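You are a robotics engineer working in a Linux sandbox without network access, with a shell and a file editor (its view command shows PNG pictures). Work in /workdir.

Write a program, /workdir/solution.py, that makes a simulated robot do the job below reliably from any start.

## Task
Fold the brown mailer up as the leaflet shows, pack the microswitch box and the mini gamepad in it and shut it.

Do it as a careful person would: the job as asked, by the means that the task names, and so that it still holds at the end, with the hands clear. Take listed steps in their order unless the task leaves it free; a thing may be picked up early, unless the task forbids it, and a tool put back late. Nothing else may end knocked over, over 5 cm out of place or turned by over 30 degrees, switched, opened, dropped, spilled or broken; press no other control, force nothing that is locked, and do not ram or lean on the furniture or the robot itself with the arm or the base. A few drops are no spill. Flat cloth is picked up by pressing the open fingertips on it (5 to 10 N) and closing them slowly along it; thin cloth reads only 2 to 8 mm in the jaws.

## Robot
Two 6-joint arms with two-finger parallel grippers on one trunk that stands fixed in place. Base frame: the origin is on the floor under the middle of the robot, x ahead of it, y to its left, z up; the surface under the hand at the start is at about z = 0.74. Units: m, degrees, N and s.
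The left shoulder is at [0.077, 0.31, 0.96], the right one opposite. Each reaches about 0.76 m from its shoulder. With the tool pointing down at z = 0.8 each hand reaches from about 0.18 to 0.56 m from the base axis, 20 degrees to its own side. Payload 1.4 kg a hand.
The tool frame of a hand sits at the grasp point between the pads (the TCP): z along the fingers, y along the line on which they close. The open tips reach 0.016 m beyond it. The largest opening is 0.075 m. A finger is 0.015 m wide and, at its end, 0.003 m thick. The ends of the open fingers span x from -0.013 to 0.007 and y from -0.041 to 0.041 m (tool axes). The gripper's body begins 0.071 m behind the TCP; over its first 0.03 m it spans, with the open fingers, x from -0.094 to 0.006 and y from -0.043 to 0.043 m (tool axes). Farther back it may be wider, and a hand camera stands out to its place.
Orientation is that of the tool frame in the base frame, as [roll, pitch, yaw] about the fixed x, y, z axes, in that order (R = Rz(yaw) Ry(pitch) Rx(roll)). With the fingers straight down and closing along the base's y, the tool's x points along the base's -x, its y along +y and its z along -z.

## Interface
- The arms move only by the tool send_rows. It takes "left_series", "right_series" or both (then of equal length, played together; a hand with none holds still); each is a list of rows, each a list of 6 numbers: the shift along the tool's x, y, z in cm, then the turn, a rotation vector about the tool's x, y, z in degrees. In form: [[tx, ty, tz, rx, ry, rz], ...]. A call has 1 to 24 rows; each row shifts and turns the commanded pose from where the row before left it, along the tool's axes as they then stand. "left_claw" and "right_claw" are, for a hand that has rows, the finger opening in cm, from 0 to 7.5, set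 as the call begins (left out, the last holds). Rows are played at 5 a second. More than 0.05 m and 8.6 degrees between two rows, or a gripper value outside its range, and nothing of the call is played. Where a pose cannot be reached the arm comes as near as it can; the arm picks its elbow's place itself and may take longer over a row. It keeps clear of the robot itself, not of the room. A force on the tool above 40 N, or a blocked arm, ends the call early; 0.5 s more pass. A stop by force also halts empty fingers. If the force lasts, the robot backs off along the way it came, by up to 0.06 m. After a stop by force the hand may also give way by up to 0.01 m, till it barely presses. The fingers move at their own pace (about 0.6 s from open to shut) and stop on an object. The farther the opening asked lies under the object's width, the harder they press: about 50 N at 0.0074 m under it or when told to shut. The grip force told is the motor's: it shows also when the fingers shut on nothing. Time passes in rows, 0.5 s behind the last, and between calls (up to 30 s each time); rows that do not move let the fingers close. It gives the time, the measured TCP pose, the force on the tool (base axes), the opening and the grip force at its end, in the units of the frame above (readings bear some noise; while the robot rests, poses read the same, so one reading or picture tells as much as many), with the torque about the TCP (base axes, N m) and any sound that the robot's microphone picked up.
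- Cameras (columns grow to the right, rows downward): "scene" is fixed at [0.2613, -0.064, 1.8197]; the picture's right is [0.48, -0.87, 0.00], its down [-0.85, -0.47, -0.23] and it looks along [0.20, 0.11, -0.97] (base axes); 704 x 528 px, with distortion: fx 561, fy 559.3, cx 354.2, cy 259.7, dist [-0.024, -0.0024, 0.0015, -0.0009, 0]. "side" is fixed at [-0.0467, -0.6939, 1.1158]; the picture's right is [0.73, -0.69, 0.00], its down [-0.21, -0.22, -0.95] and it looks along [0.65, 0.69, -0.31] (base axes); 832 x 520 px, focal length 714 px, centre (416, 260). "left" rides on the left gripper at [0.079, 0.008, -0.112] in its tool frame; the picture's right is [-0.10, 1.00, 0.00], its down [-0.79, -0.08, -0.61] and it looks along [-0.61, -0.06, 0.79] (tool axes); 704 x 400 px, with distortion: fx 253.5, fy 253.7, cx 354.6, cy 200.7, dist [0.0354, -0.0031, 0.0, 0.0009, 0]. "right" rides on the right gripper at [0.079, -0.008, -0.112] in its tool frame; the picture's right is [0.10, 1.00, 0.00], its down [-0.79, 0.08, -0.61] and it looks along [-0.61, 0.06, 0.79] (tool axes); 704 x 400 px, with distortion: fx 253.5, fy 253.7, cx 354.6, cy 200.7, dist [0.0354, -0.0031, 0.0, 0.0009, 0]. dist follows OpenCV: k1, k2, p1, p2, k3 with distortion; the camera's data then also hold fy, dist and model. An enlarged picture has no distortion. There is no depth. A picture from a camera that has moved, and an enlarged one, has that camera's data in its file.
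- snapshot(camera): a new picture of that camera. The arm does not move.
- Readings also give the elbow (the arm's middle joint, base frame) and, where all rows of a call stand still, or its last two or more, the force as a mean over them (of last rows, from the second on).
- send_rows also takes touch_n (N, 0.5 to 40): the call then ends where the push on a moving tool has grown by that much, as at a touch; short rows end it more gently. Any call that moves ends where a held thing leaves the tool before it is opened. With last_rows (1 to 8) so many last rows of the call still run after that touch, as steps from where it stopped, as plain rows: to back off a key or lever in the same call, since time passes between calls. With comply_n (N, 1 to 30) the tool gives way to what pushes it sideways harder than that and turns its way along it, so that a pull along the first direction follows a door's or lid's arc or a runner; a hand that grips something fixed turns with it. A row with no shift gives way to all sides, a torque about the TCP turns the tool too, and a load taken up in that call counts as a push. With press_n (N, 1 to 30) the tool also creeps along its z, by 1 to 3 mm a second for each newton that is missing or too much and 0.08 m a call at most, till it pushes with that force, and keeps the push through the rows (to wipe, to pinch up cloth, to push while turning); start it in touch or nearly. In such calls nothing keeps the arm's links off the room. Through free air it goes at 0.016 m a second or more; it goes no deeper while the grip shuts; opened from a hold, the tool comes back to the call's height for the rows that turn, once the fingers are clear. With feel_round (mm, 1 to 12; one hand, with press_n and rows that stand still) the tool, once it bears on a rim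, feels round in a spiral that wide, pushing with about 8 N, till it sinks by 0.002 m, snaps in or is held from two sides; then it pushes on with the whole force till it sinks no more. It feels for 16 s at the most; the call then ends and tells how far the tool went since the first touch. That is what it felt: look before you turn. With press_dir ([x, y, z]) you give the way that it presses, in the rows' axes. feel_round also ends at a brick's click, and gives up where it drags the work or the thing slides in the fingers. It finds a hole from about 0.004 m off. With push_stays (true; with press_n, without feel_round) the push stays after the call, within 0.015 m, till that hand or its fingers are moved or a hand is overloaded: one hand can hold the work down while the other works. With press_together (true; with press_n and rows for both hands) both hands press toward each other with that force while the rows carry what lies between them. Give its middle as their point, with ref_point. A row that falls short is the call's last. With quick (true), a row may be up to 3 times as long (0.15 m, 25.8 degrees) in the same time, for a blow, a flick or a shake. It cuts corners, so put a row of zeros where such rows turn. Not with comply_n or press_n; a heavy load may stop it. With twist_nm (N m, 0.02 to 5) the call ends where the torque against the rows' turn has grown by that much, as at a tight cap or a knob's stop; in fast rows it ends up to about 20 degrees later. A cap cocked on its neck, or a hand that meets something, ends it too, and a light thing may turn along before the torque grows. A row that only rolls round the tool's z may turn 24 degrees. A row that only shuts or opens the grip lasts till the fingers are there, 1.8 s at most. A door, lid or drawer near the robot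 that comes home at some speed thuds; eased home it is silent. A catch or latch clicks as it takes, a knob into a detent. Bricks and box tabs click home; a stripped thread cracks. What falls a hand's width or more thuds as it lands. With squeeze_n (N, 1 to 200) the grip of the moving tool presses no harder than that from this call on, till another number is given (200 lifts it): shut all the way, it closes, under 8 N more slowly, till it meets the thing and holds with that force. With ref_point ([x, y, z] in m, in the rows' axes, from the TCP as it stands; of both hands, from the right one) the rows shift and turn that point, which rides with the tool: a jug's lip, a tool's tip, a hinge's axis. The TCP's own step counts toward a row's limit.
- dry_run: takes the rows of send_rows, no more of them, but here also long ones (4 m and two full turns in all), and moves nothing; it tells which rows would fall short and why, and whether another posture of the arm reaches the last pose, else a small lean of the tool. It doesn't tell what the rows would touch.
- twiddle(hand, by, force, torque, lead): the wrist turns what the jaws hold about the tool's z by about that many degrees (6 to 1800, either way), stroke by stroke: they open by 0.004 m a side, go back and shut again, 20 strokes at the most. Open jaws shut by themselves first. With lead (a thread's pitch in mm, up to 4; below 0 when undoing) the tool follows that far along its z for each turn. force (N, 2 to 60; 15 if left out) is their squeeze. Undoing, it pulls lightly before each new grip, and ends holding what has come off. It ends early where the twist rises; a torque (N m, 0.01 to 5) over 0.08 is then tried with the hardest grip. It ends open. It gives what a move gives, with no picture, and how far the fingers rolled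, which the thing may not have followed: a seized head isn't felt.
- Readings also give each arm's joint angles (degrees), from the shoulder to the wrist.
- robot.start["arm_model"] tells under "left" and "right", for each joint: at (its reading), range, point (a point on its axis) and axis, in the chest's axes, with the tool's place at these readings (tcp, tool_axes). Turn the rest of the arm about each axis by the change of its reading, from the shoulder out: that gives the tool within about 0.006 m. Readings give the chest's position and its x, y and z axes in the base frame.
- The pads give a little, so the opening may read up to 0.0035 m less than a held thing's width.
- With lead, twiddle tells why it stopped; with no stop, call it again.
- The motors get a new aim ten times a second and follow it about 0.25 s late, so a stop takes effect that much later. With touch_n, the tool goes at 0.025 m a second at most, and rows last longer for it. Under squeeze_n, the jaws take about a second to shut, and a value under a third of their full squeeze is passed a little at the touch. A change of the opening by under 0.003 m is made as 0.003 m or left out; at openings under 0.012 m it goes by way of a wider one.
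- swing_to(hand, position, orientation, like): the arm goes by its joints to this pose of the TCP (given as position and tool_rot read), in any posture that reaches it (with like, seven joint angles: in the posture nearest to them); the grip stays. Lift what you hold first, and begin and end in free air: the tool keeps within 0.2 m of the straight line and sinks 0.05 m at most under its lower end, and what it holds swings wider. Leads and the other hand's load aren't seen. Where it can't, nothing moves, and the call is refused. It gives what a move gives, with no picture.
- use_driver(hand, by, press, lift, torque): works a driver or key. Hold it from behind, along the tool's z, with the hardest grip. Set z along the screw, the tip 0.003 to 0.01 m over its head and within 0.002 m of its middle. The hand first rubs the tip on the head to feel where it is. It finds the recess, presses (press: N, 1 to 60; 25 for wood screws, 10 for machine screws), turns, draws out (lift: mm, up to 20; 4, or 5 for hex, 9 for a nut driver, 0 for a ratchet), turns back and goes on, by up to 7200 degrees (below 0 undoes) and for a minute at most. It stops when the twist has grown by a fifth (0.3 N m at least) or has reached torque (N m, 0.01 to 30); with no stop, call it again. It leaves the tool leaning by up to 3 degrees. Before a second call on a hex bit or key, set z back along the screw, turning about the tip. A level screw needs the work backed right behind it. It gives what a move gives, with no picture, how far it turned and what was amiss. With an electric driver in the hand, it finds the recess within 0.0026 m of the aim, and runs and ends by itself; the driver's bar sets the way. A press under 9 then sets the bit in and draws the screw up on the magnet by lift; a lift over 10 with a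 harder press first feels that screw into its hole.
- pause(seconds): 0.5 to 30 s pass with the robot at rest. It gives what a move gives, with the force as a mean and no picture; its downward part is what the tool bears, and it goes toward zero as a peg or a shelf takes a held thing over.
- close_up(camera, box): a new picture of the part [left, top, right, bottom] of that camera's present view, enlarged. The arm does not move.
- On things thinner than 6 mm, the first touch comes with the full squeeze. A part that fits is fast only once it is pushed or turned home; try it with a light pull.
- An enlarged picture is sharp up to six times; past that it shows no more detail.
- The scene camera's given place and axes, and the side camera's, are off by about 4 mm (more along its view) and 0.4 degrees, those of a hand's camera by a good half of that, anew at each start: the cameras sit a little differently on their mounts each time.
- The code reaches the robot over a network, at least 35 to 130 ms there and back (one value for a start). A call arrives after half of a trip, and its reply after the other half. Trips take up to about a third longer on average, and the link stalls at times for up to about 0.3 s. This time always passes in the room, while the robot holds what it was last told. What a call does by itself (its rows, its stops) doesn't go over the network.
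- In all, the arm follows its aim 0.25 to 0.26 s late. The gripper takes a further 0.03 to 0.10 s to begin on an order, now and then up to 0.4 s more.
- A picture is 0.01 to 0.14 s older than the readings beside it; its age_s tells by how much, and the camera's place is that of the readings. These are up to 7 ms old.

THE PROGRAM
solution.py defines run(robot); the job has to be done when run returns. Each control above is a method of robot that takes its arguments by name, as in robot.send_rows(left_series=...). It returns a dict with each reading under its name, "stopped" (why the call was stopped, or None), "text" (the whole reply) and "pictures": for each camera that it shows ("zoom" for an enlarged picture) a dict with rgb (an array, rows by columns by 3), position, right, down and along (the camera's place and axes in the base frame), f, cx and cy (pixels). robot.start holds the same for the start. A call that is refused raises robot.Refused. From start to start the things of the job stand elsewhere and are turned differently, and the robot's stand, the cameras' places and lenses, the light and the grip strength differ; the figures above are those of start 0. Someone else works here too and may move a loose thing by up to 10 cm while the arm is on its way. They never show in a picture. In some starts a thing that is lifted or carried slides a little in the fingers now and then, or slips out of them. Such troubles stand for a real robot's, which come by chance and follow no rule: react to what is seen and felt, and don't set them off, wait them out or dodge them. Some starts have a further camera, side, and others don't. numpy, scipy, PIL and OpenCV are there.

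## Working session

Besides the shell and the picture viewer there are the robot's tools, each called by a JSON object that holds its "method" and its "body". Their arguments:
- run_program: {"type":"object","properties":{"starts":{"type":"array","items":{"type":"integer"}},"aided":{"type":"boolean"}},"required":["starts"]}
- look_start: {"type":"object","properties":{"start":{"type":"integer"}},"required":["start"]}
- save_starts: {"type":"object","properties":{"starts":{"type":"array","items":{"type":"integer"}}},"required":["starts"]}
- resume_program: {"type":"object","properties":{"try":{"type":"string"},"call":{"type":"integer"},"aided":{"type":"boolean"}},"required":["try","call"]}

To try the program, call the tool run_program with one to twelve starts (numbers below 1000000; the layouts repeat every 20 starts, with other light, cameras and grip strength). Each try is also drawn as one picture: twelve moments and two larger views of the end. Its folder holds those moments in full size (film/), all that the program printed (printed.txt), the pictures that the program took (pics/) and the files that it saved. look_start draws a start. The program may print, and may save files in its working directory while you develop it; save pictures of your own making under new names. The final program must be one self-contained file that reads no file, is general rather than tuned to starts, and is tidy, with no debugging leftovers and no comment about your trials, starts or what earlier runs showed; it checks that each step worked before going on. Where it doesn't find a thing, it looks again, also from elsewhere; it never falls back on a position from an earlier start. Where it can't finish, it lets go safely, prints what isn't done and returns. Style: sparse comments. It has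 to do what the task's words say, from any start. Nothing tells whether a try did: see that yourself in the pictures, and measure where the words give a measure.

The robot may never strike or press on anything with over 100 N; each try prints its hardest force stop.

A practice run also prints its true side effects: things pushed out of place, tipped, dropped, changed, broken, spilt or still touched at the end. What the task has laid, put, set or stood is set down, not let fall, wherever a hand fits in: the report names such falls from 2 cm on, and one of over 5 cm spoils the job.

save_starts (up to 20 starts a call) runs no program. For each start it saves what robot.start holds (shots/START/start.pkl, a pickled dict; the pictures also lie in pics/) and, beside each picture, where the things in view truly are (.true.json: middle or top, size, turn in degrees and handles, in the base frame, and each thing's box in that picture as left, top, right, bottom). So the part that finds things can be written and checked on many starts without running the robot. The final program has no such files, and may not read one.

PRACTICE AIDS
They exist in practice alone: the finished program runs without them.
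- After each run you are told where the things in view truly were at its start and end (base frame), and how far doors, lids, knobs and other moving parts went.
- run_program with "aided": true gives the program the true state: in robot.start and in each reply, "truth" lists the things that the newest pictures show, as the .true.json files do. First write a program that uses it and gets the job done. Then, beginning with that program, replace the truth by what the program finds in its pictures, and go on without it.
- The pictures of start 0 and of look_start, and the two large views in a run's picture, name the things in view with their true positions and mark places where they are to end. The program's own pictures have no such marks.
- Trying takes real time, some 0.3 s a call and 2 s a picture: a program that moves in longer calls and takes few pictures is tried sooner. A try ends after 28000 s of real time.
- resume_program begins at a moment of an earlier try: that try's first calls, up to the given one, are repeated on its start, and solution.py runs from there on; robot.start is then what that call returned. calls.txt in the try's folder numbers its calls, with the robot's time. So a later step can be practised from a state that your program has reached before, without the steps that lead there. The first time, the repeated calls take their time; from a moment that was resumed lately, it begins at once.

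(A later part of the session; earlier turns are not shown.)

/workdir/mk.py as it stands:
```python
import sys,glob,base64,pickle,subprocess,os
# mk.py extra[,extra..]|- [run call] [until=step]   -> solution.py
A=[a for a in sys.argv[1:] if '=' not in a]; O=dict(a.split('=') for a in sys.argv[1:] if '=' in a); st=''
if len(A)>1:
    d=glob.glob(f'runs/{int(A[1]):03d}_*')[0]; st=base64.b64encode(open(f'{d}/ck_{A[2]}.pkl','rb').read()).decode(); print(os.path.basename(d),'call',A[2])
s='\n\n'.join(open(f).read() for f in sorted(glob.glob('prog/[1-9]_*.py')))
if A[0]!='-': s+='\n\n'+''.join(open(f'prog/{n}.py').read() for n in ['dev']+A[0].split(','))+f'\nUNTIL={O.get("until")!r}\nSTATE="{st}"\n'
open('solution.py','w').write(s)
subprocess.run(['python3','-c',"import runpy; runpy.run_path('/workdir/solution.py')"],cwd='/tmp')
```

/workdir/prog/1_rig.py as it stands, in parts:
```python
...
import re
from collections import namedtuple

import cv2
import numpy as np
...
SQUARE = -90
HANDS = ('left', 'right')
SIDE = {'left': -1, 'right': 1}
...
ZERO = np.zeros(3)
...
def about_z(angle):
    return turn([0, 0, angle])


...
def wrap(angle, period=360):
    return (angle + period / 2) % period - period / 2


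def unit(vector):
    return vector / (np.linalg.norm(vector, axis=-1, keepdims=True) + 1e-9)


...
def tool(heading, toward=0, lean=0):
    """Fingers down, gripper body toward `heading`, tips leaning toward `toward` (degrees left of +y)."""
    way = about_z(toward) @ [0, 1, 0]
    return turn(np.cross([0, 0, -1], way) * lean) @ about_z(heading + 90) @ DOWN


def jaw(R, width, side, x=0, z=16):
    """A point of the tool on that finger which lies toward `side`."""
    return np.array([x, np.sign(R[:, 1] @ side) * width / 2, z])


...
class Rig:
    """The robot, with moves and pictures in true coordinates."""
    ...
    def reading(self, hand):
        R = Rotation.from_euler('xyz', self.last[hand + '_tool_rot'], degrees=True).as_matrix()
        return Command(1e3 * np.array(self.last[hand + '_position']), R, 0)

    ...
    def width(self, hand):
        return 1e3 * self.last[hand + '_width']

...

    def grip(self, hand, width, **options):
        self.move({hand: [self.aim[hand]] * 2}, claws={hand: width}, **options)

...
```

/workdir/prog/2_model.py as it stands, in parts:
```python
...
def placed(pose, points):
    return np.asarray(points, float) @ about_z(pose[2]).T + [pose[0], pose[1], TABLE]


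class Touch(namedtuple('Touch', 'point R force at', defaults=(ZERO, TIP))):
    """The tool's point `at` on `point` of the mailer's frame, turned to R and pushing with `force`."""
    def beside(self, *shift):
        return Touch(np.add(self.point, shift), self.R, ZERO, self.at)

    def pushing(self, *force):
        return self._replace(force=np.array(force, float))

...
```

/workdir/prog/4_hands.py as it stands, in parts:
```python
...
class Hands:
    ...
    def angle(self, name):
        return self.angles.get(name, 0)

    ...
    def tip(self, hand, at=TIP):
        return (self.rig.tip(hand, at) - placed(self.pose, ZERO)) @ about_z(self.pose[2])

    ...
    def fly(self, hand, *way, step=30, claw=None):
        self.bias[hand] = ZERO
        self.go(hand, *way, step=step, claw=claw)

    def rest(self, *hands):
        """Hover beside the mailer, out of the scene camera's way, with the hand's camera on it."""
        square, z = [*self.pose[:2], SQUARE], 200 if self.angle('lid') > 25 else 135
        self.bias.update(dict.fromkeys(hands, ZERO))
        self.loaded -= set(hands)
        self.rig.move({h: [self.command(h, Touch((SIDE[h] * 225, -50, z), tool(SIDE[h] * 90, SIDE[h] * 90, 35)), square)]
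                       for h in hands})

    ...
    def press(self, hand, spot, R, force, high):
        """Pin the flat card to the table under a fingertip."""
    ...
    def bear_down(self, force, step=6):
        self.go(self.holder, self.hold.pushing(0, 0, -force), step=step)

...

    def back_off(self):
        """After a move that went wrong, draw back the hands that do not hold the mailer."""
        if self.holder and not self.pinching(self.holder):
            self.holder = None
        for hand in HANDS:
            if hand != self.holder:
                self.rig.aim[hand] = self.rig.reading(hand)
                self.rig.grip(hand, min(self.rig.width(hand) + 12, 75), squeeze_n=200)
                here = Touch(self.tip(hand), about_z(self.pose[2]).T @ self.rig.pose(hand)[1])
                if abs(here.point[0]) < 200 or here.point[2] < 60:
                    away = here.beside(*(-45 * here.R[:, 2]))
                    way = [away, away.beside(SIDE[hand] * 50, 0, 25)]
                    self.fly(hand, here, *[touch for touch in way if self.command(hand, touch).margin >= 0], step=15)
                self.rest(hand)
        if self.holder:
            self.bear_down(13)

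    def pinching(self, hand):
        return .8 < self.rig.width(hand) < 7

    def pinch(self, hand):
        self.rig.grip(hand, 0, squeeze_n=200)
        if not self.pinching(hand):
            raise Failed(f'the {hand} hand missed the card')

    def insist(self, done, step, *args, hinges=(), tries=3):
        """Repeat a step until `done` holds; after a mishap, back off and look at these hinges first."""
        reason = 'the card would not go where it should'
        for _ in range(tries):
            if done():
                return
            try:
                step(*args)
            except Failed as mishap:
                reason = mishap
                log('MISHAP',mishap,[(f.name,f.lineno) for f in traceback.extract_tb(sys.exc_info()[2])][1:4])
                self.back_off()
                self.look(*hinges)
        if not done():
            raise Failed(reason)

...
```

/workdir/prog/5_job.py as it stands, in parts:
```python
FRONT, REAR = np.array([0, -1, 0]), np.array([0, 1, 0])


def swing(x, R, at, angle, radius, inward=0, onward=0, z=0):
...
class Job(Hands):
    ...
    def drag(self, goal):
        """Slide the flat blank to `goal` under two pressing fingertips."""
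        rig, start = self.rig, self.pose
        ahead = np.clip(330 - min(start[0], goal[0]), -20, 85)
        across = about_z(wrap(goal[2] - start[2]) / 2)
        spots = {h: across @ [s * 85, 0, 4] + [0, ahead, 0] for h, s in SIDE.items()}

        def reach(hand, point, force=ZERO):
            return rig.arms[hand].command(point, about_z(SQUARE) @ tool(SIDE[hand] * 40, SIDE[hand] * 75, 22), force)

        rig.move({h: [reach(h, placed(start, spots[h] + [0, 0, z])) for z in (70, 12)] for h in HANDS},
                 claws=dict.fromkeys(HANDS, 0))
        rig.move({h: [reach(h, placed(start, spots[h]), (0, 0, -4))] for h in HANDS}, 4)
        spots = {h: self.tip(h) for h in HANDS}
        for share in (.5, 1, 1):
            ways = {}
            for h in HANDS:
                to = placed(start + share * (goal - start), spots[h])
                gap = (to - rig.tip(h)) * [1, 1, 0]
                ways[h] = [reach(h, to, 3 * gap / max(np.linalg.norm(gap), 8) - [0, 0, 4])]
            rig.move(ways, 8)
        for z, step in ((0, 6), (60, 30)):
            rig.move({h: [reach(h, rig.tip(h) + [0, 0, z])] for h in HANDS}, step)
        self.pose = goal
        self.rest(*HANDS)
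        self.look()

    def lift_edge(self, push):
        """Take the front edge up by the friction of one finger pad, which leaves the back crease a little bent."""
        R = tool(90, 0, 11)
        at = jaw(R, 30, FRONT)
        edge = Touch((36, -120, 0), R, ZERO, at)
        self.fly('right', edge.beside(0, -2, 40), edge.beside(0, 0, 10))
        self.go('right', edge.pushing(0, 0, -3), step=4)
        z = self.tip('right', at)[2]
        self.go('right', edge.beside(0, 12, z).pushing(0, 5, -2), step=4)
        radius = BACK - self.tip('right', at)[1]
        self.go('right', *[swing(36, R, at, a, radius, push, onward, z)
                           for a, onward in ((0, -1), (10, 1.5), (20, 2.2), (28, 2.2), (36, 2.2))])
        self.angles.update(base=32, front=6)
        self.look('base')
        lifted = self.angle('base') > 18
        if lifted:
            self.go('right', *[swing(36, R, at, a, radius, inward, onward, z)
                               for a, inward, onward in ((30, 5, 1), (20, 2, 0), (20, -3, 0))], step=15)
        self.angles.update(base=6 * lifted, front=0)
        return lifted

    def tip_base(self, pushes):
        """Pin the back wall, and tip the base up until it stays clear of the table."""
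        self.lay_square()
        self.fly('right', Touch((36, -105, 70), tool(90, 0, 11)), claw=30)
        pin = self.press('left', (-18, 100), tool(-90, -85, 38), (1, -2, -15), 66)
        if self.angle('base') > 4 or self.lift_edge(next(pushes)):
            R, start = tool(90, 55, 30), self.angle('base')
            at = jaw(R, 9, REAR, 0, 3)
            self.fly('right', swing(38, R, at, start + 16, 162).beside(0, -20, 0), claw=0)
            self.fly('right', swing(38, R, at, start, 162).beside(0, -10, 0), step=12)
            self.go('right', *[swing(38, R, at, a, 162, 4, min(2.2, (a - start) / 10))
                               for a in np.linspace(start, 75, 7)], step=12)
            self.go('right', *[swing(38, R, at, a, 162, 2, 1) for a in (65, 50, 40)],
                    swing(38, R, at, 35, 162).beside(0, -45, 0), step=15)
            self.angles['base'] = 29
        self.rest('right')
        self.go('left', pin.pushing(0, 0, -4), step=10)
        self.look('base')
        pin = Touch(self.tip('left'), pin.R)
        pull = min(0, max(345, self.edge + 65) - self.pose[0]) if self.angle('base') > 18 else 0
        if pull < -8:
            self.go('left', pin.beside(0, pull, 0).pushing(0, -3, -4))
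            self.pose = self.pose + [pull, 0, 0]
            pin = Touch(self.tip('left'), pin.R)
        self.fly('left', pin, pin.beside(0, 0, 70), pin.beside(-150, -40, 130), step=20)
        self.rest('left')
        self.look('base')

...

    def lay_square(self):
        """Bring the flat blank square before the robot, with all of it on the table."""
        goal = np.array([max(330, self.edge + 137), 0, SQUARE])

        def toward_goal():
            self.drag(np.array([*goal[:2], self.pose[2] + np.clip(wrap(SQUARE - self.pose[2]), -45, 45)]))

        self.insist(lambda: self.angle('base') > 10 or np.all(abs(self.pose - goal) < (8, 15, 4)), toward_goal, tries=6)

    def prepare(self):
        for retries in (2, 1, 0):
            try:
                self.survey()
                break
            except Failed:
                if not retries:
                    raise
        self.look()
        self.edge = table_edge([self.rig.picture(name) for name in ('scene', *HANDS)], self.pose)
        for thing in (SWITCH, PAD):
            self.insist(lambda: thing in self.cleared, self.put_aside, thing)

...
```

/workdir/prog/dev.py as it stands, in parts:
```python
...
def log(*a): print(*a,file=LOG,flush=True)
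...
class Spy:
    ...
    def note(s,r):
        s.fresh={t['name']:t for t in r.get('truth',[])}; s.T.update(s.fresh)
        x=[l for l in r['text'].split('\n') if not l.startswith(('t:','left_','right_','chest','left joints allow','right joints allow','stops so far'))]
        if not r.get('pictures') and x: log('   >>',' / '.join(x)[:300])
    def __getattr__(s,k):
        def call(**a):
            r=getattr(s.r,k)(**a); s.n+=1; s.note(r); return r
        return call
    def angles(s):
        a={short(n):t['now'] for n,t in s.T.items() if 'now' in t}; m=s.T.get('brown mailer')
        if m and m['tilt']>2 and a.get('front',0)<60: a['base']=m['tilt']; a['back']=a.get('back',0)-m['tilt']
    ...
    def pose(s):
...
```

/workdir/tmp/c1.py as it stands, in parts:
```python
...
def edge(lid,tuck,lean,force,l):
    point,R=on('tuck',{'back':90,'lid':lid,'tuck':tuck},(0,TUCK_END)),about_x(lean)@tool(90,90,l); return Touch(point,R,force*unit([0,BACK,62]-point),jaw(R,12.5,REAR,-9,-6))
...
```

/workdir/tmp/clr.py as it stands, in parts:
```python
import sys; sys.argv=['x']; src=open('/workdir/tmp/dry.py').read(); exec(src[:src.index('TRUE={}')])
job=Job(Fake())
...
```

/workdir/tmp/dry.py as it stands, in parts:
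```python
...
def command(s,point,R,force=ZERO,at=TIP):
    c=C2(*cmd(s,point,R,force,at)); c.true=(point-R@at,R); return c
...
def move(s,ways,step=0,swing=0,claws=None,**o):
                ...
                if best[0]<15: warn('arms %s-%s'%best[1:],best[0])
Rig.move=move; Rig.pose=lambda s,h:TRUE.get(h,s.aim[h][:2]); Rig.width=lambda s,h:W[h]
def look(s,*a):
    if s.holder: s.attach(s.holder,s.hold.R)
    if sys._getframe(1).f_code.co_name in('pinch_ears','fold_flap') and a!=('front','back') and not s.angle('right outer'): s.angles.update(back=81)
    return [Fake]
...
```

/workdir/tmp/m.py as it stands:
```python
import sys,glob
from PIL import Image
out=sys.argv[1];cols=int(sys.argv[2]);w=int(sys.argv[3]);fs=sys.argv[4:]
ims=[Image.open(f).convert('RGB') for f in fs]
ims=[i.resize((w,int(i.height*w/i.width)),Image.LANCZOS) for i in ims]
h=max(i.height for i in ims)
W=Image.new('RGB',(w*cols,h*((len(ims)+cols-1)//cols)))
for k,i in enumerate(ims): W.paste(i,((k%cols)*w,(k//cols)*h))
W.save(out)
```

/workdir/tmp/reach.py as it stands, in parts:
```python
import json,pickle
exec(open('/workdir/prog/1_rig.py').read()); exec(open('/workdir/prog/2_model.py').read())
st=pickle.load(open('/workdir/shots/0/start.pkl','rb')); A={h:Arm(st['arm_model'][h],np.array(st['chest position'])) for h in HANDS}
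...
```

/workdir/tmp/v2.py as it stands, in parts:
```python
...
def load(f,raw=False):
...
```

```bash
cd /workdir && python3 - <<'E'
import json,glob,pickle
for f in sorted(glob.glob('runs/08[1-3]*/ck_*.pkl'))[::1]:
    try: st=pickle.load(open(f,'rb'))
    except Exception as e: continue
    T=st['T']
    if 'mailer leaflet' in T and f.split('/')[1] not in globals().setdefault('S',set()):
        S.add(f.split('/')[1]); print(f.split('/')[1],{k:v for k,v in T['mailer leaflet'].items() if k!='box'}, [n for n in T if 'now' not in T[n]])
E
ls shots/4 shots/4/*; ls pics | head; ls runs/083_start22 runs/083_start22/pics | head -40
```

```text
081_start3 {'name': 'mailer leaflet', 'centre': [0.733, -0.141, 0.873], 'size': [0.42, 0.193, 0.265], 'yaw': -105.0, 'tilt': 0, 'foot_top_z': [0.74, 1.005]} ['brown mailer', 'microswitch box', 'brown mailer inside', 'mini gamepad', 'yellow t-shirt', 'mailer leaflet']
082_start23 {'name': 'mailer leaflet', 'centre': [0.73, -0.14, 0.873], 'size': [0.42, 0.193, 0.265], 'yaw': -104.0, 'tilt': 0, 'foot_top_z': [0.74, 1.005]} ['brown mailer', 'microswitch box', 'brown mailer inside', 'mini gamepad', 'yellow t-shirt', 'mailer leaflet']
shots/4/start.pkl

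shots/4:
pics
start.pkl

shots/4/pics:
000_left.json
000_left.png
000_left.true.json
000_right.json
000_right.png
000_right.true.json
000_scene.json
000_scene.png
000_scene.true.json
000_side.json
000_side.png
000_side.true.json
runs/083_start22:
calls.txt
ck_244.pkl
ck_26.pkl
ck_43.pkl
film
film.png
log.txt
look_022.pkl
look_054.pkl
look_065.pkl
look_076.pkl
look_087.pkl
look_098.pkl
look_109.pkl
look_116.pkl
look_127.pkl
look_138.pkl
look_149.pkl
look_160.pkl
look_171.pkl
look_182.pkl
look_189.pkl
look_200.pkl
look_211.pkl
look_222.pkl
look_233.pkl
look_244.pkl
look_258.pkl
pics
printed.txt
solution.py

runs/083_start22/pics:
000_left.json
000_left.png
000_right.json
000_right.png
000_scene.json
000_scene.png
```

```bash
cd /workdir && python3 tmp/m.py tmp/a.png 2 700 shots/4/pics/000_scene.png shots/9/pics/000_scene.png shots/13/pics/000_scene.png shots/15/pics/000_scene.png
```

```text
(no output)
```

View /workdir/tmp/a.png

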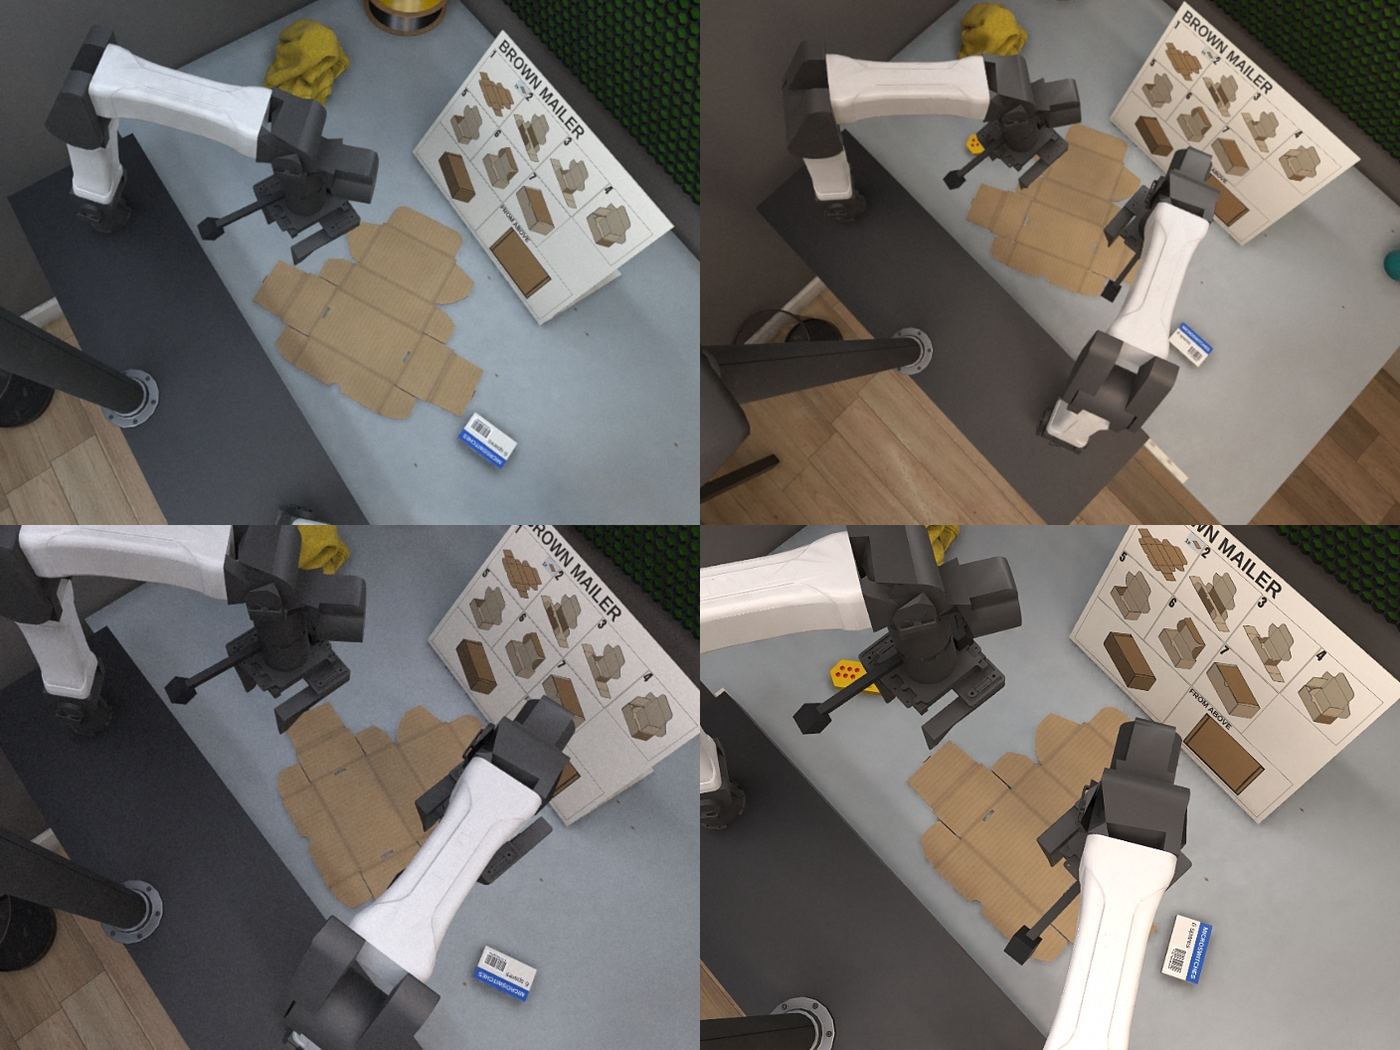

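```bash
cd /workdir
python3 - <<'E'
import re
s=open('prog/5_job.py').read()
old=s[s.index("        spots = {h: self.tip(h) for h in HANDS}\n        for share in (.5, 1, 1):"):s.index("    def lift_edge")]
new='''        spots, aim = {h: self.tip(h) for h in HANDS}, goal
        for shares in ((.5, 1), (1,), (1,), (1,), (1,)):
            for share in shares:
                to = {h: placed(start + share * (aim - start), spots[h]) for h in HANDS}
                gaps = {h: (to[h] - rig.tip(h)) * [1, 1, 0] for h in HANDS}
                rig.move({h: [reach(h, to[h], 3 * gap / max(np.linalg.norm(gap), 8) - [0, 0, 4])] for h, gap in gaps.items()}, 8)
            self.pose, self.loaded = self.pose if len(shares) == 1 else goal, set(HANDS)
            self.look()
            log('   tips',[to[h]-rig.tip(h) for h in HANDS],[self.tip(h)-spots[h] for h in HANDS],[rig.last[h+'_ft_force'] for h in HANDS])
            if np.all(abs(goal - self.pose) < (3, 8, 2)):
                break
            aim = goal + np.clip(aim - self.pose, (-20, -20, -12), (20, 20, 12))
        for z, step in ((0, 6), (60, 30)):
            rig.move({h: [reach(h, rig.tip(h) + [0, 0, z])] for h in HANDS}, step)
        self.rest(*HANDS)
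        self.look()

'''
s=s.replace(old,new)
open('prog/5_job.py','w').write(s)
E
cat > prog/x.py <<'E'
def steps(job):
    def probe():
        rig=job.rig; R=tool(90,0,11); edge=Touch((36,-120,0),R,ZERO,jaw(R,30,FRONT))
        job.rig.grip('right',30)
        for x in (300,320,330,340,350):
            for t in (edge.beside(0,-2,40),edge.pushing(0,0,-3)):
                rows,_=rig.rows({'right':[job.command('right',t,(x,0,-90))]},1e4,1e4)
                r=rig.robot.r.dry_run(right_series=rows['right']); rig.robot.n+=1
                log(x,r['text'][:250] if x in (300,) else r['text'][:120].replace('\n',' '), list(r) if x==300 and t.force.any() else '')
    def drag():
        job.drag(np.array([345,0,job.pose[2]+np.clip(wrap(SQUARE-job.pose[2]),-45,45)]))
    def swing():
        rig=job.rig
        pin=job.press('left', (-18, 100), tool(-90, -85, 38), (1, -2, -15), 66)
        log('F',rig.last['left_ft_force'],rig.aim['left'].position-rig.reading('left').position)
        try:
            rig.last=rig.robot.swing_to(hand='left',position=list(rig.last['left_position']),orientation=list(rig.last['left_tool_rot']),like=list(rig.last['left_joint angles']))
        except Exception as e: log('refused',e)
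        log('F',rig.last['left_ft_force'],job.tip('left'),rig.last['t'])
        rig.aim['left']=rig.reading('left')
        job.fly('left',pin.beside(0,0,60)); job.look()
        a=rig.aim['left']
        rig.last=rig.robot.swing_to(hand='left',position=list(a.position/1e3+[0,.02,.02]),orientation=list(Rotation.from_matrix(a.R).as_euler('xyz',degrees=True)),like=list(rig.last['left_joint angles']))
        log(rig.reading('left').position-a.position,rig.last['t'])
        rig.aim['left']=a._replace(position=a.position+[0,20,20])
        job.fly('left',pin.beside(0,0,60))
    return [('prepare',job.prepare),('probe',probe),('drag',drag),('swing',swing)]
E
python3 mk.py aided,x
```

```text
(no output)
```

{"method": "run_program", "body": {"starts": [22,26], "aided": true}}

```text
start 22: the program ran to its end; ended at 78 s after 93 calls; force stops 0; side effects: none; picture: runs/084_start22/film.png
truly, at the start (base frame, m): brown mailer middle [0.248, -0.069, 0.741], turned -105.0 degrees; microswitch box middle [0.338, -0.325, 0.748], turned -64.0 degrees; brown mailer inside top [0.252, -0.07, 0.743], turned -105.0 degrees; mini gamepad middle [0.39, 0.297, 0.748], turned 163.0 degrees; brown mailer left wall top middle [0.287, 0.076, 0.741], turned to -0.0 degrees (shut 90.0, open 0.0); brown mailer left inner wall middle [0.296, 0.107, 0.741], turned to -0.0 degrees (shut 90.0, open 0.0); brown mailer right lid wing middle [0.377, -0.206, 0.741], turned to 0.0 degrees (shut 90.0, open 0.0); brown mailer right back ear middle [0.296, -0.194, 0.741], turned to 0.0 degrees (shut 90.0, open 0.0); brown mailer left outer wall middle [0.279, 0.045, 0.741], turned to -0.0 degrees (shut 90.0, open 0.0); brown mailer left back ear middle [0.353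, 0.014, 0.741], turned to 0.0 degrees (shut 90.0, open 0.0); brown mailer lid middle [0.403, -0.111, 0.741], turned to -0.0 degrees (shut 90.0, open 0.0); brown mailer back wall middle [0.326, -0.091, 0.741], turned to -0.0 degrees (shut 90.0, open 0.0); brown mailer right outer wall middle [0.217, -0.183, 0.741], turned to -0.0 degrees (shut 90.0, open 0.0); brown mailer left front ear middle [0.199, 0.055, 0.741], turned to -0.0 degrees (shut 90.0, open 0.0); brown mailer right wall top middle [0.208, -0.215, 0.741], turned to -0.0 degrees (shut 90.0, open 0.0); brown mailer left lid wing middle [0.429, -0.016, 0.741], turned to 0.0 degrees (shut 90.0, open 0.0)
truly, at the end (base frame, m): brown mailer middle [0.326, -0.001, 0.742], turned -94.0 degrees; microswitch box middle [0.338, -0.325, 0.748], turned -64.0 degrees; brown mailer inside top [0.33, -0.002, 0.743], turned -94.0 degrees; mini gamepad middle [0.392, 0.328, 0.748], turned 161.0 degrees; brown mailer back wall middle [0.407, -0.007, 0.742], turned to -0.0 degrees (shut 90.0, open 0.0); brown mailer lid middle [0.486, -0.012, 0.742], turned to 0.1 degrees (shut 90.0, open 0.0); brown mailer left back ear middle [0.412, 0.101, 0.742], turned to 0.1 degrees (shut 90.0, open 0.0); brown mailer left lid wing middle [0.493, 0.086, 0.742], turned to 0.1 degrees (shut 90.0, open 0.0); brown mailer left outer wall middle [0.334, 0.116, 0.742], turned to 0.0 degrees (shut 90.0, open 0.0); brown mailer right inner wall middle [0.314, -0.184, 0.742], turned to 0.0 degrees (shut 90.0, open 0.0); brown mailer right back ear middle [0.398, -0.114, 0.742], turned to 0.1 degrees (shut 90.0, open 0.0); brown mailer tuck flap middle [0.561, -0.017, 0.742], turned to 0.0 degrees (shut 90.0, open 0.0); brown mailer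 right lid wing middle [0.48, -0.11, 0.742], turned to 0.1 degrees (shut 90.0, open 0.0); brown mailer left wall top middle [0.336, 0.149, 0.742], turned to 0.0 degrees (shut 90.0, open 0.0); brown mailer right wall top middle [0.316, -0.152, 0.742], turned to 0.0 degrees (shut 90.0, open 0.0); brown mailer right outer wall middle [0.318, -0.119, 0.742], turned to 0.0 degrees (shut 90.0, open 0.0)
truly, parts that move: brown mailer left wall top turns from 90 (shut) to 0 (open) degrees: -0 at the start, -0 to -0 on the way, 0 at the end; brown mailer left inner wall turns from 90 (shut) to 0 (open) degrees: -0 at the start, -0 to -0 on the way, 0 at the end; brown mailer right lid wing turns from 90 (shut) to 0 (open) degrees: 0 at the start, 0 to 0.1 on the way, 0.1 at the end; brown mailer right back ear turns from 90 (shut) to 0 (open) degrees: 0 at the start, 0 to 0.1 on the way, 0.1 at the end; brown mailer left outer wall turns from 90 (shut) to 0 (open) degrees: -0 at the start, -0 to -0 on the way, 0 at the end; brown mailer left back ear turns from 90 (shut) to 0 (open) degrees: 0 at the start, 0 to 0.1 on the way, 0.1 at the end; brown mailer lid turns from 90 (shut) to 0 (open) degrees: -0 at the start, -0 to 0.1 on the way, 0.1 at the end; brown mailer back wall turns from 90 (shut) to 0 (open) degrees: -0 at the start, -0 to -0 on the way, -0 at the end

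start 26: the program ran to its end; ended at 74 s after 81 calls; force stops 0; side effects: none; picture: runs/084_start26/film.png
truly, at the start (base frame, m): brown mailer middle [0.374, 0.067, 0.741], turned -66.0 degrees; microswitch box middle [0.353, -0.224, 0.748], turned -14.0 degrees; brown mailer inside top [0.377, 0.068, 0.743], turned -66.0 degrees; mini gamepad middle [0.468, 0.37, 0.748], turned -42.0 degrees; brown mailer right front ear middle [0.346, -0.064, 0.741], turned to -0.0 degrees (shut 90.0, open 0.0); brown mailer front wall middle [0.3, 0.033, 0.741], turned to 0.0 degrees (shut 90.0, open 0.0); brown mailer right outer wall middle [0.423, -0.041, 0.741], turned to -0.0 degrees (shut 90.0, open 0.0); brown mailer left inner wall middle [0.298, 0.233, 0.741], turned to -0.0 degrees (shut 90.0, open 0.0); brown mailer left wall top middle [0.311, 0.204, 0.741], turned to -0.0 degrees (shut 90.0, open 0.0); brown mailer right wall top middle [0.436, -0.071, 0.741], turned to -0.0 degrees (shut 90.0, open 0.0); brown mailer left outer wall middle [0.325, 0.174, 0.741], turned to -0.0 degrees (shut 90.0, open 0.0); brown mailer left back ear middle [0.402, 0.197, 0.741], turned to 0.0 degrees (shut 90.0, open 0.0); brown mailer right inner wall middle [0.449, -0.1, 0.741], turned to -0.0 degrees (shut 90.0, open 0.0); brown mailer left front ear middle [0.257, 0.131, 0.741], turned to -0.0 degrees (shut 90.0, open 0.0); brown mailer right back ear middle [0.491, 0.002, 0.741], turned to 0.0 degrees (shut 90.0, open 0.0); brown mailer left lid wing middle [0.479, 0.223, 0.741], turned to 0.0 degrees (shut 90.0, open 0.0)
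truly, at the end (base frame, m): brown mailer middle [0.348, 0.005, 0.742], turned -88.0 degrees; microswitch box middle [0.357, -0.325, 0.748], turned -14.0 degrees; brown mailer inside top [0.352, 0.005, 0.743], turned -88.0 degrees; mini gamepad middle [0.468, 0.37, 0.748], turned -42.0 degrees; brown mailer back wall middle [0.43, 0.008, 0.741], turned to -0.0 degrees (shut 90.0, open 0.0); brown mailer lid middle [0.509, 0.01, 0.742], turned to 0.1 degrees (shut 90.0, open 0.0); brown mailer left back ear middle [0.425, 0.115, 0.742], turned to 0.1 degrees (shut 90.0, open 0.0); brown mailer left lid wing middle [0.506, 0.109, 0.742], turned to 0.1 degrees (shut 90.0, open 0.0); brown mailer left outer wall middle [0.345, 0.123, 0.742], turned to 0.0 degrees (shut 90.0, open 0.0); brown mailer right back ear middle [0.431, -0.1, 0.742], turned to 0.1 degrees (shut 90.0, open 0.0); brown mailer right inner wall middle [0.354, -0.177, 0.742], turned to 0.0 degrees (shut 90.0, open 0.0); brown mailer tuck flap middle [0.584, 0.013, 0.742], turned to -0.0 degrees (shut 90.0, open 0.0); brown mailer right lid wing middle [0.512, -0.088, 0.742], turned to 0.1 degrees (shut 90.0, open 0.0); brown mailer left wall top middle [0.344, 0.156, 0.742], turned to 0.0 degrees (shut 90.0, open 0.0); brown mailer right wall top middle [0.353, -0.145, 0.742], turned to 0.0 degrees (shut 90.0, open 0.0); brown mailer right outer wall middle [0.352, -0.113, 0.742], turned to 0.0 degrees (shut 90.0, open 0.0)
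truly, parts that move: brown mailer right front ear turns from 90 (shut) to 0 (open) degrees: -0 at the start, -0 to -0 on the way, -0 at the end; brown mailer front wall turns from 90 (shut) to 0 (open) degrees: 0 at the start, 0 to 0.1 on the way, 0 at the end; brown mailer right outer wall turns from 90 (shut) to 0 (open) degrees: -0 at the start, -0 to -0 on the way, 0 at the end; brown mailer left inner wall turns from 90 (shut) to 0 (open) degrees: -0 at the start, -0 to -0 on the way, 0 at the end; brown mailer left wall top turns from 90 (shut) to 0 (open) degrees: -0 at the start, -0 to -0 on the way, 0 at the end; brown mailer right wall top turns from 90 (shut) to 0 (open) degrees: -0 at the start, -0 to -0 on the way, 0 at the end; brown mailer left outer wall turns from 90 (shut) to 0 (open) degrees: -0 at the start, -0 to -0 on the way, 0 at the end; brown mailer left back ear turns from 90 (shut) to 0 (open) degrees: 0 at the start, 0 to 0.1 on the way, 0.1 at the end
```

```bash
cd /workdir && for d in runs/084_*; do cut -c1-260 $d/log.txt; done
```

```text
calib 10 11 [ 242.6  -70.2 -105. ] [0.7 1.4 3.1 2.2 2.4 3.  1.3 1.6 1.1 1.7]
shift [-5.5 -1.1  0. ]
  see 22 prepare (242 -70 -105) q0.23 e(0 0 0) 
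== 26 put_aside t17  |248 -69 -105
== 43 put_aside t38 
== 43 PREPARE t38 
edge 152.0 
300 right hand would fall short: row 1 (row 1: the arm would meet the robot's body; short by 0.053 m and 12.0 degrees; no clear posture reaches the last pose from here; it does with the tool turned by [0.0, 30.0, 0.0] degrees about the base axes) 
300 right hand would fall short: row 1 (row 1: the arm would meet the robot's body; short by 0.084 m and 18.0 degrees; no clear posture reaches the last pose from here; it does with the tool turned by [0.0, 30.0, 0.0] degrees about the base axes) ['stopped', '
320 right hand would fall short: row 1 (row 1: the arm would meet the robot's body; short by 0.017 m and 4.0 degrees; no cle 
320 right hand would fall short: row 1 (row 1: the arm would meet the robot's body; short by 0.019 m and 4.0 degrees; no cle 
330 every row is in reach 
330 every row is in reach 
340 every row is in reach 
340 every row is in reach 
350 every row is in reach 
350 every row is in reach 
== 54 PROBE t39 
  see 61 drag (318 -6 -99) q0.11 e(0 1 0) 
   tips [array([-3.8, -6.3,  0. ]), array([-12.5,  -6.5,   0. ])] [array([-26. ,  14.6,  -0. ]), array([-33.1,  50.2,  -0. ])] [[-4.1, -0.2, 3.2], [-2.9, -1.3, 0.6]]
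  see 65 drag (329 -1 -95) q0.11 e(0 1 0) 
   tips [array([-3.8, -5.6,  0.3]), array([-10.8,  -3. ,   0.3])] [array([-29.2,  15.3,  -0.3]), array([-37.5,  63.8,  -0.3])] [[-1.4, -1.9, 3.8], [-3.2, -1.9, 2.4]]
  see 69 drag (320 -1 -94) q0.09 e(0 1 0) 
   tips [array([ 3.9, -0.1,  0.3]), array([ 3.8, -1.9,  1.1])] [array([-26.1,  13.7,  -0.3]), array([-40.8,  61.2,  -1.1])] [[4.7, -0.9, 2.9], [1.7, -0.6, 5.2]]
  see 73 drag (320 -1 -94) q0.09 e(0 1 0) 
   tips [array([ 4.9, -3. ,  0.7]), array([4.4, 2.4, 0.7])] [array([-30. ,  12.9,  -0.7]), array([-37.6,  61.4,  -0.7])] [[-3.8, -0.3, 4.6], [-5.5, -1.5, 4.8]]
  see 77 drag (320 -1 -94) q0.10 e(1 1 0) 
   tips [array([ 4.3, -1.2,  0.3]), array([5. , 0.7, 0.9])] [array([-29.3,  13.3,  -0.3]), array([-40. ,  59.8,  -0.9])] [[0.1, -0.2, 3.6], [-8.3, -3.9, 5.0]]
  see 83 drag (321 -1 -94) q0.29 e(0 1 0) 
== 83 DRAG t64  |326 -1 -94
  press l(-18 100 12)e(2 1 -1)F(3 5 -3)w0 
  press l(-18 100 4)e(4 3 -3)F(2 1 -10)w0 
  press l(-22 97 7)e(-3 0 -1)F(1 -2 -15)w0 
F [1.7, 0.6, 15.0] [-60.4  43.5 -54.5]
F [-1.7, 1.6, -2.5] [-16.5 102.2  12.7] 75.1
  swing l(-22 97 67)e(3 5 8)F(-2 -6 3)w0 
  see 91 swing (321 -2 -94) q0.27 e(0 0 0) 
[ 0.3 19.7 17.7] 77.6
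  swing l(-22 97 67)e(4 0 -1)F(2 3 -2)w0 
== 93 SWING t78 
end  |326 -1 -94
calib 11 11 [374.4  60.2 -66.8] [0.5 0.8 2.  1.5 2.7 1.6 2.3 1.2 2.1 0.7 1.6]
shift [ 0.4 -7.  -1.2]
  see 22 prepare (374 60 -67) q0.30 e(0 0 0) 
== 42 put_aside t40  |374 67 -66
== 43 put_aside t40 
== 43 PREPARE t40 
edge 192.0 
300 right hand would fall short: row 1 (row 1: the arm would meet the robot's body; short by 0.06 m and 14.0 degrees; no clear posture reaches the last pose from here) 
300 right hand would fall short: row 1 (row 1: the arm would meet the robot's body; short by 0.095 m and 20.0 degrees; no clear posture reaches the last pose from here; it does with the tool turned by [0.0, 30.0, 1.0] degrees about the base axes) ['stopped', '
320 right hand would fall short: row 1 (row 1: the arm would meet the robot's body; short by 0.029 m and 7.0 degrees; no cle 
320 right hand would fall short: row 1 (row 1: the arm would meet the robot's body; short by 0.04 m and 9.0 degrees; no clea 
330 every row is in reach 
330 right hand would fall short: row 1 (row 1: the arm would meet the robot's body; short by 0.014 m and 3.0 degrees; no cle 
340 every row is in reach 
340 every row is in reach 
350 every row is in reach 
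350 every row is in reach 
== 54 PROBE t42 
  see 61 drag (345 9 -83) q0.17 e(-1 0 0) 
   tips [array([ 0.8,  4.7, -0.2]), array([-1.4, -0.7, -1.6])] [array([14.9,  8.8,  0.2]), array([  3.2, -10.6,   1.6])] [[2.4, -0.5, 1.6], [1.8, 4.1, 3.8]]
  see 65 drag (348 0 -89) q0.18 e(-1 1 0) 
   tips [array([-11.2,   3.4,  -1.1]), array([ 0.2,  0. , -1.4])] [array([13.6, 20.8,  1.1]), array([  2.8, -14.7,   1.4])] [[-5.4, 1.7, 3.0], [4.0, 1.5, 3.1]]
  see 71 drag (348 -1 -89) q0.31 e(-1 0 0) 
== 71 DRAG t60  |348 6 -88
  press l(-18 100 12)e(0 2 -3)F(1 3 -2)w0 
  press l(-18 100 4)e(3 3 -6)F(5 8 -12)w0 
  press l(-21 97 10)e(-2 -2 -1)F(2 0 -16)w0 
F [0.0, 2.2, 16.5] [-66.4  38.2 -51.9]
F [-4.1, 2.3, 0.5] [-16.  102.3  15.3] 70.7
  swing l(-21 97 70)e(4 4 7)F(1 -1 2)w0 
  see 79 swing (348 -2 -89) q0.28 e(0 0 0) 
[ 0.2 19.  18.2] 73.4
  swing l(-21 97 70)e(0 1 -2)F(1 -1 -3)w0 
== 81 SWING t74 
end  |348 5 -88
```

```bash
cd /workdir && python3 - <<'E'
s=open('prog/5_job.py').read()
old=s[s.index("        rig.move({h: [reach(h, placed(start, spots[h]), (0, 0, -4))] for h in HANDS}, 4)"):s.index("        for z, step in ((0, 6), (60, 30)):")]
new='''        rig.move({h: [reach(h, placed(start, spots[h]), (0, 0, -7))] for h in HANDS}, 4)
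        self.loaded = set(HANDS)
        for _ in range(8):
            miss = goal - self.pose
            if np.all(abs(miss) < (3.5, 10, 2.5)):
                break
            stop = self.pose + miss / max(1, *abs(miss) / (45, 45, 15))
            to = {h: placed(stop, self.tip(h)) for h in HANDS}
            pull = {h: 3 * unit(to[h] - rig.tip(h)) for h in HANDS}
            for _ in range(4):
                rig.move({h: [reach(h, to[h], pull[h] - [0, 0, 7])] for h in HANDS}, 8)
                gaps = {h: (to[h] - rig.tip(h)) * [1, 1, 0] for h in HANDS}
                log('   tips',*gaps.values(),[rig.last[h+'_ft_force'] for h in HANDS])
                if max(map(np.linalg.norm, gaps.values())) < 3:
                    break
                pull = {h: pull[h] + np.clip(.25 * gaps[h], -2, 2) for h in HANDS}
            self.pose = stop
            self.look()
            log('   slip',self.pose-stop)
'''
s=s.replace(old,new)
s=s.replace('''        ahead = np.clip(330 - min(start[0], goal[0]), -20, 85)
''','''        ahead = np.clip(340 - min(start[0], goal[0]), -20, 85)
''')
old=s[s.index("    def lay_square"):s.index("    def prepare")]
new='''    def lay_square(self):
        """Bring the flat blank square before the robot, on the table and just far enough off to get at its front edge."""
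        def handy(pose):
            return pose[0] > self.edge + 128 and self.rig.can('right', self.command('right', FRONT_EDGE.beside(0, -2, -4), pose))

        def square():
            return np.all(abs(self.pose - (x + 9, 0, SQUARE)) < (14, 20, 5)) and handy(self.pose)

        def toward_goal():
            self.drag(np.array([x + 4, 0, self.pose[2] + np.clip(wrap(SQUARE - self.pose[2]), -45, 45)]))

        if self.angle('base') < 10:
            self.rig.grip('right', 30)
            x = next((x for x in range(325, 460, 5) if handy((x, 0, SQUARE))), 460)
            self.insist(square, toward_goal, tries=4)

'''
s=s.replace(old,new)
s=s.replace('''FRONT, REAR = np.array([0, -1, 0]), np.array([0, 1, 0])
''','''FRONT, REAR = np.array([0, -1, 0]), np.array([0, 1, 0])
FRONT_EDGE = Touch((36, -120, 0), tool(90, 0, 11), ZERO, jaw(tool(90, 0, 11), 30, FRONT))
''')
s=s.replace('''        R = tool(90, 0, 11)
        at = jaw(R, 30, FRONT)
        edge = Touch((36, -120, 0), R, ZERO, at)
''','''        edge, R, at = FRONT_EDGE, FRONT_EDGE.R, FRONT_EDGE.at
''')
s=s.replace("Touch((36, -105, 70), tool(90, 0, 11)), claw=30)","FRONT_EDGE.beside(0, 0, 70), claw=30)")
open('prog/5_job.py','w').write(s)

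s=open('prog/1_rig.py').read()
s=s.replace('''    def grip(self, hand, width, **options):''','''    def can(self, hand, command):
        rows = self.rows({hand: [command]}, np.inf, np.inf)[0][hand]
        return command.margin >= 0 and 'fall short' not in self.robot.dry_run(**{hand + '_series': rows})['text']

    def settle(self, hand):
        """Command a hand to where it is, which ends its push and makes its aim known again."""
        self.aim[hand] = self.reading(hand)
        try:
            self.last = self.robot.swing_to(hand=hand, position=self.last[hand + '_position'],
                                            orientation=self.last[hand + '_tool_rot'], like=self.last[hand + '_joint angles'])
        except self.robot.Refused:
            return False
        return True

    def grip(self, hand, width, **options):''')
open('prog/1_rig.py','w').write(s)

s=open('prog/4_hands.py').read()
s=s.replace("                self.rig.aim[hand] = self.rig.reading(hand)\n","                self.rig.settle(hand)\n")
open('prog/4_hands.py','w').write(s)
E
grep -n "def settle" -A12 prog/1_rig.py | head -3; sed -i "s/        r=getattr(s.r,k)(\*\*a); s.n+=1; s.note(r); return r/XX/" prog/dev.py; grep -n "def call" -A2 prog/dev.py; tail -30 runs/084_start22/calls.txt | head -12; grep -c dry runs/084_start22/calls.txt
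```

```text
294:    def settle(self, hand):
295-        """Command a hand to where it is, which ends its push and makes its aim known again."""
296-        self.aim[hand] = self.reading(hand)
16:        def call(**a):
17-    XX
18-        return call
64 52.9 s snapshot
65 52.9 s snapshot
66 55.2 s send_rows
67 55.3 s close_up
68 55.3 s snapshot
69 55.4 s snapshot
70 57.5 s send_rows
71 57.6 s close_up
72 57.6 s snapshot
73 57.7 s snapshot
74 59.2 s send_rows
75 59.3 s close_up
10
```

```bash
cd /workdir && python3 - <<'E'
s=open('prog/dev.py').read()
s=s.replace("    XX\n","            r=getattr(s.r,k)(**a); s.n+=1\n            if k!='dry_run': s.note(r)\n            return r\n")
open('prog/dev.py','w').write(s)
s=open('prog/1_rig.py').read()
s=s.replace('''        try:
            self.last = self.robot.swing_to(hand=hand, position=self.last[hand + '_position'],
                                            orientation=self.last[hand + '_tool_rot'], like=self.last[hand + '_joint angles'])
        except self.robot.Refused:
            return False
        return True
''','''        with suppress(self.robot.Refused):
            self.last = self.robot.swing_to(hand=hand, position=self.last[hand + '_position'],
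                                            orientation=self.last[hand + '_tool_rot'], like=self.last[hand + '_joint angles'])
''')
s=s.replace("from collections import namedtuple\n","from collections import namedtuple\nfrom contextlib import suppress\n")
open('prog/1_rig.py','w').write(s)
s=open('prog/4_hands.py').read()
old=s[s.index("    def back_off"):s.index("    def pinching")]
new='''    def back_off(self):
        """After a move that went wrong, draw back the hands that do not hold the mailer."""
        if self.holder and not self.pinching(self.holder):
            self.holder = None
        for hand in HANDS:
            self.rig.settle(hand)
        for hand in [hand for hand in HANDS[::-1] if hand != self.holder]:
            here = Touch(self.tip(hand), about_z(self.pose[2]).T @ self.rig.pose(hand)[1])
            away = here.beside(*(-45 * here.R[:, 2]))
            way = [away, here.beside(0, 0, 45), away.beside(SIDE[hand] * 50, 0, 25)]
            self.rig.grip(hand, min(self.rig.width(hand) + 12, 75), squeeze_n=200)
            if abs(here.point[0]) < 200 or here.point[2] < 60:
                self.bias[hand] = ZERO
                for options in (way[:2], way[2:]):
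                    for touch in [touch for touch in options if self.rig.can(hand, self.command(hand, touch))][:1]:
                        self.fly(hand, touch, step=15)
            try:
                self.rest(hand)
            except Failed:
                self.rig.settle(hand)
        if self.holder:
            self.bear_down(13)

'''
s=s.replace(old,new)
s=s.replace("                reason = mishap\n","                reason = str(mishap)\n")
open('prog/4_hands.py','w').write(s)
s=open('tmp/dry.py').read()
s=s.replace("Rig.move=move;","Rig.move=move; Rig.can=lambda s,h,c:c.position[0]>232; Rig.settle=lambda s,h:0;")
open('tmp/dry.py','w').write(s)
E
python3 mk.py aided && time python3 tmp/dry.py edge=120 2>&1 | cut -c1-120 | tail -40
```

```text
tip_base:1064/lift_edge:1054 CMD arms fore-j5 19
tip_base:1068 r motor chest -5
tip_base:1069 r motor chest 4
tip_base:1071 r body chest 3
tip_base:1083 l p0 finger-back 0
crease_back:1105 l p0 finger-tuck -0
fold_back_ear:1183/fold_flap:1166 r cam table 6
fold_back_ear:1183/fold_flap:1167 r p0 finger-back 2
fold_back_ear:1183/fold_flap:1167 r cam table 8
fold_front_ear:1192/fold_flap:1167 r p0 j5-tuck 3
fold_back_ear:1183/fold_flap:1159/held_by:1155/hold_front:1143 arms body-finger 12
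fold_back_ear:1183/fold_flap:1159/held_by:1155/hold_front:1147 arms finger-finger 8
fold_back_ear:1183/fold_flap:1159/held_by:1155/hold_front:1149/let_go:884 arms finger-finger 8
fold_back_ear:1183/fold_flap:1159/held_by:1155/hold_front:1149/let_go:885/grip:303 arms finger-finger 10
fold_back_ear:1183/fold_flap:1159/held_by:1155/hold_front:1149/let_go:886 arms finger-finger 9
fold_back_ear:1183/fold_flap:1166 l cam table 6
fold_back_ear:1183/fold_flap:1167 l p0 finger-back -1
fold_back_ear:1183/fold_flap:1167 l cam table 8
fold_front_ear:1192/fold_flap:1167 l p0 j5-tuck 3
roll_side:1583/roll:1279 arms j5-j5 13
roll_side:1584/seat:1292 arms j5-j5 3
roll_side:1584/seat:1292 CMD arms j5-j5 21
roll_side:1584/seat:1299 r p1 finger-RI -0
roll_side:1584/seat:1299 l p1 finger-LI -1
fold_wing:1411/fold_flap:1159/held_by:1155/hold_front:1143 arms finger-finger 10
fold_wing:1411/fold_flap:1159/held_by:1155/hold_front:1147 arms finger-finger 4
fold_wing:1411/fold_flap:1159/held_by:1155/hold_front:1149/let_go:884 arms finger-finger 4
fold_wing:1411/fold_flap:1159/held_by:1155/hold_front:1149/let_go:885/grip:303 arms finger-finger 8
fold_wing:1411/fold_flap:1159/held_by:1155/hold_front:1149/let_go:886 arms finger-finger 14
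lower_lid:1434 r motor chest 2
tuck_in:1603/crease_tuck:1499 r p0 finger-tuck -1
tuck_in:1603/crease_tuck:1499 r p0 body-tuck 5
tuck_in:1603/crease_tuck:1499 r p1 finger-tuck -1
tuck_in:1605/shut:1526 CMD arms body-finger 23
tuck_in:1605/shut:1532 r p0 finger-lid -0
tuck_in:1605/shut:1532 r p0 finger-tuck -1
tuck_in:1605/shut:1532 r p0 body-lid 7
tuck_in:1605/shut:1532 r p0 body-tuck 6
tuck_in:1605/shut:1532 r p1 finger-lid 1
tuck_in:1605/shut:1532 r p1 finger-tuck -1
real	0m19.460s
user	0m19.501s
sys	0m0.080s
```

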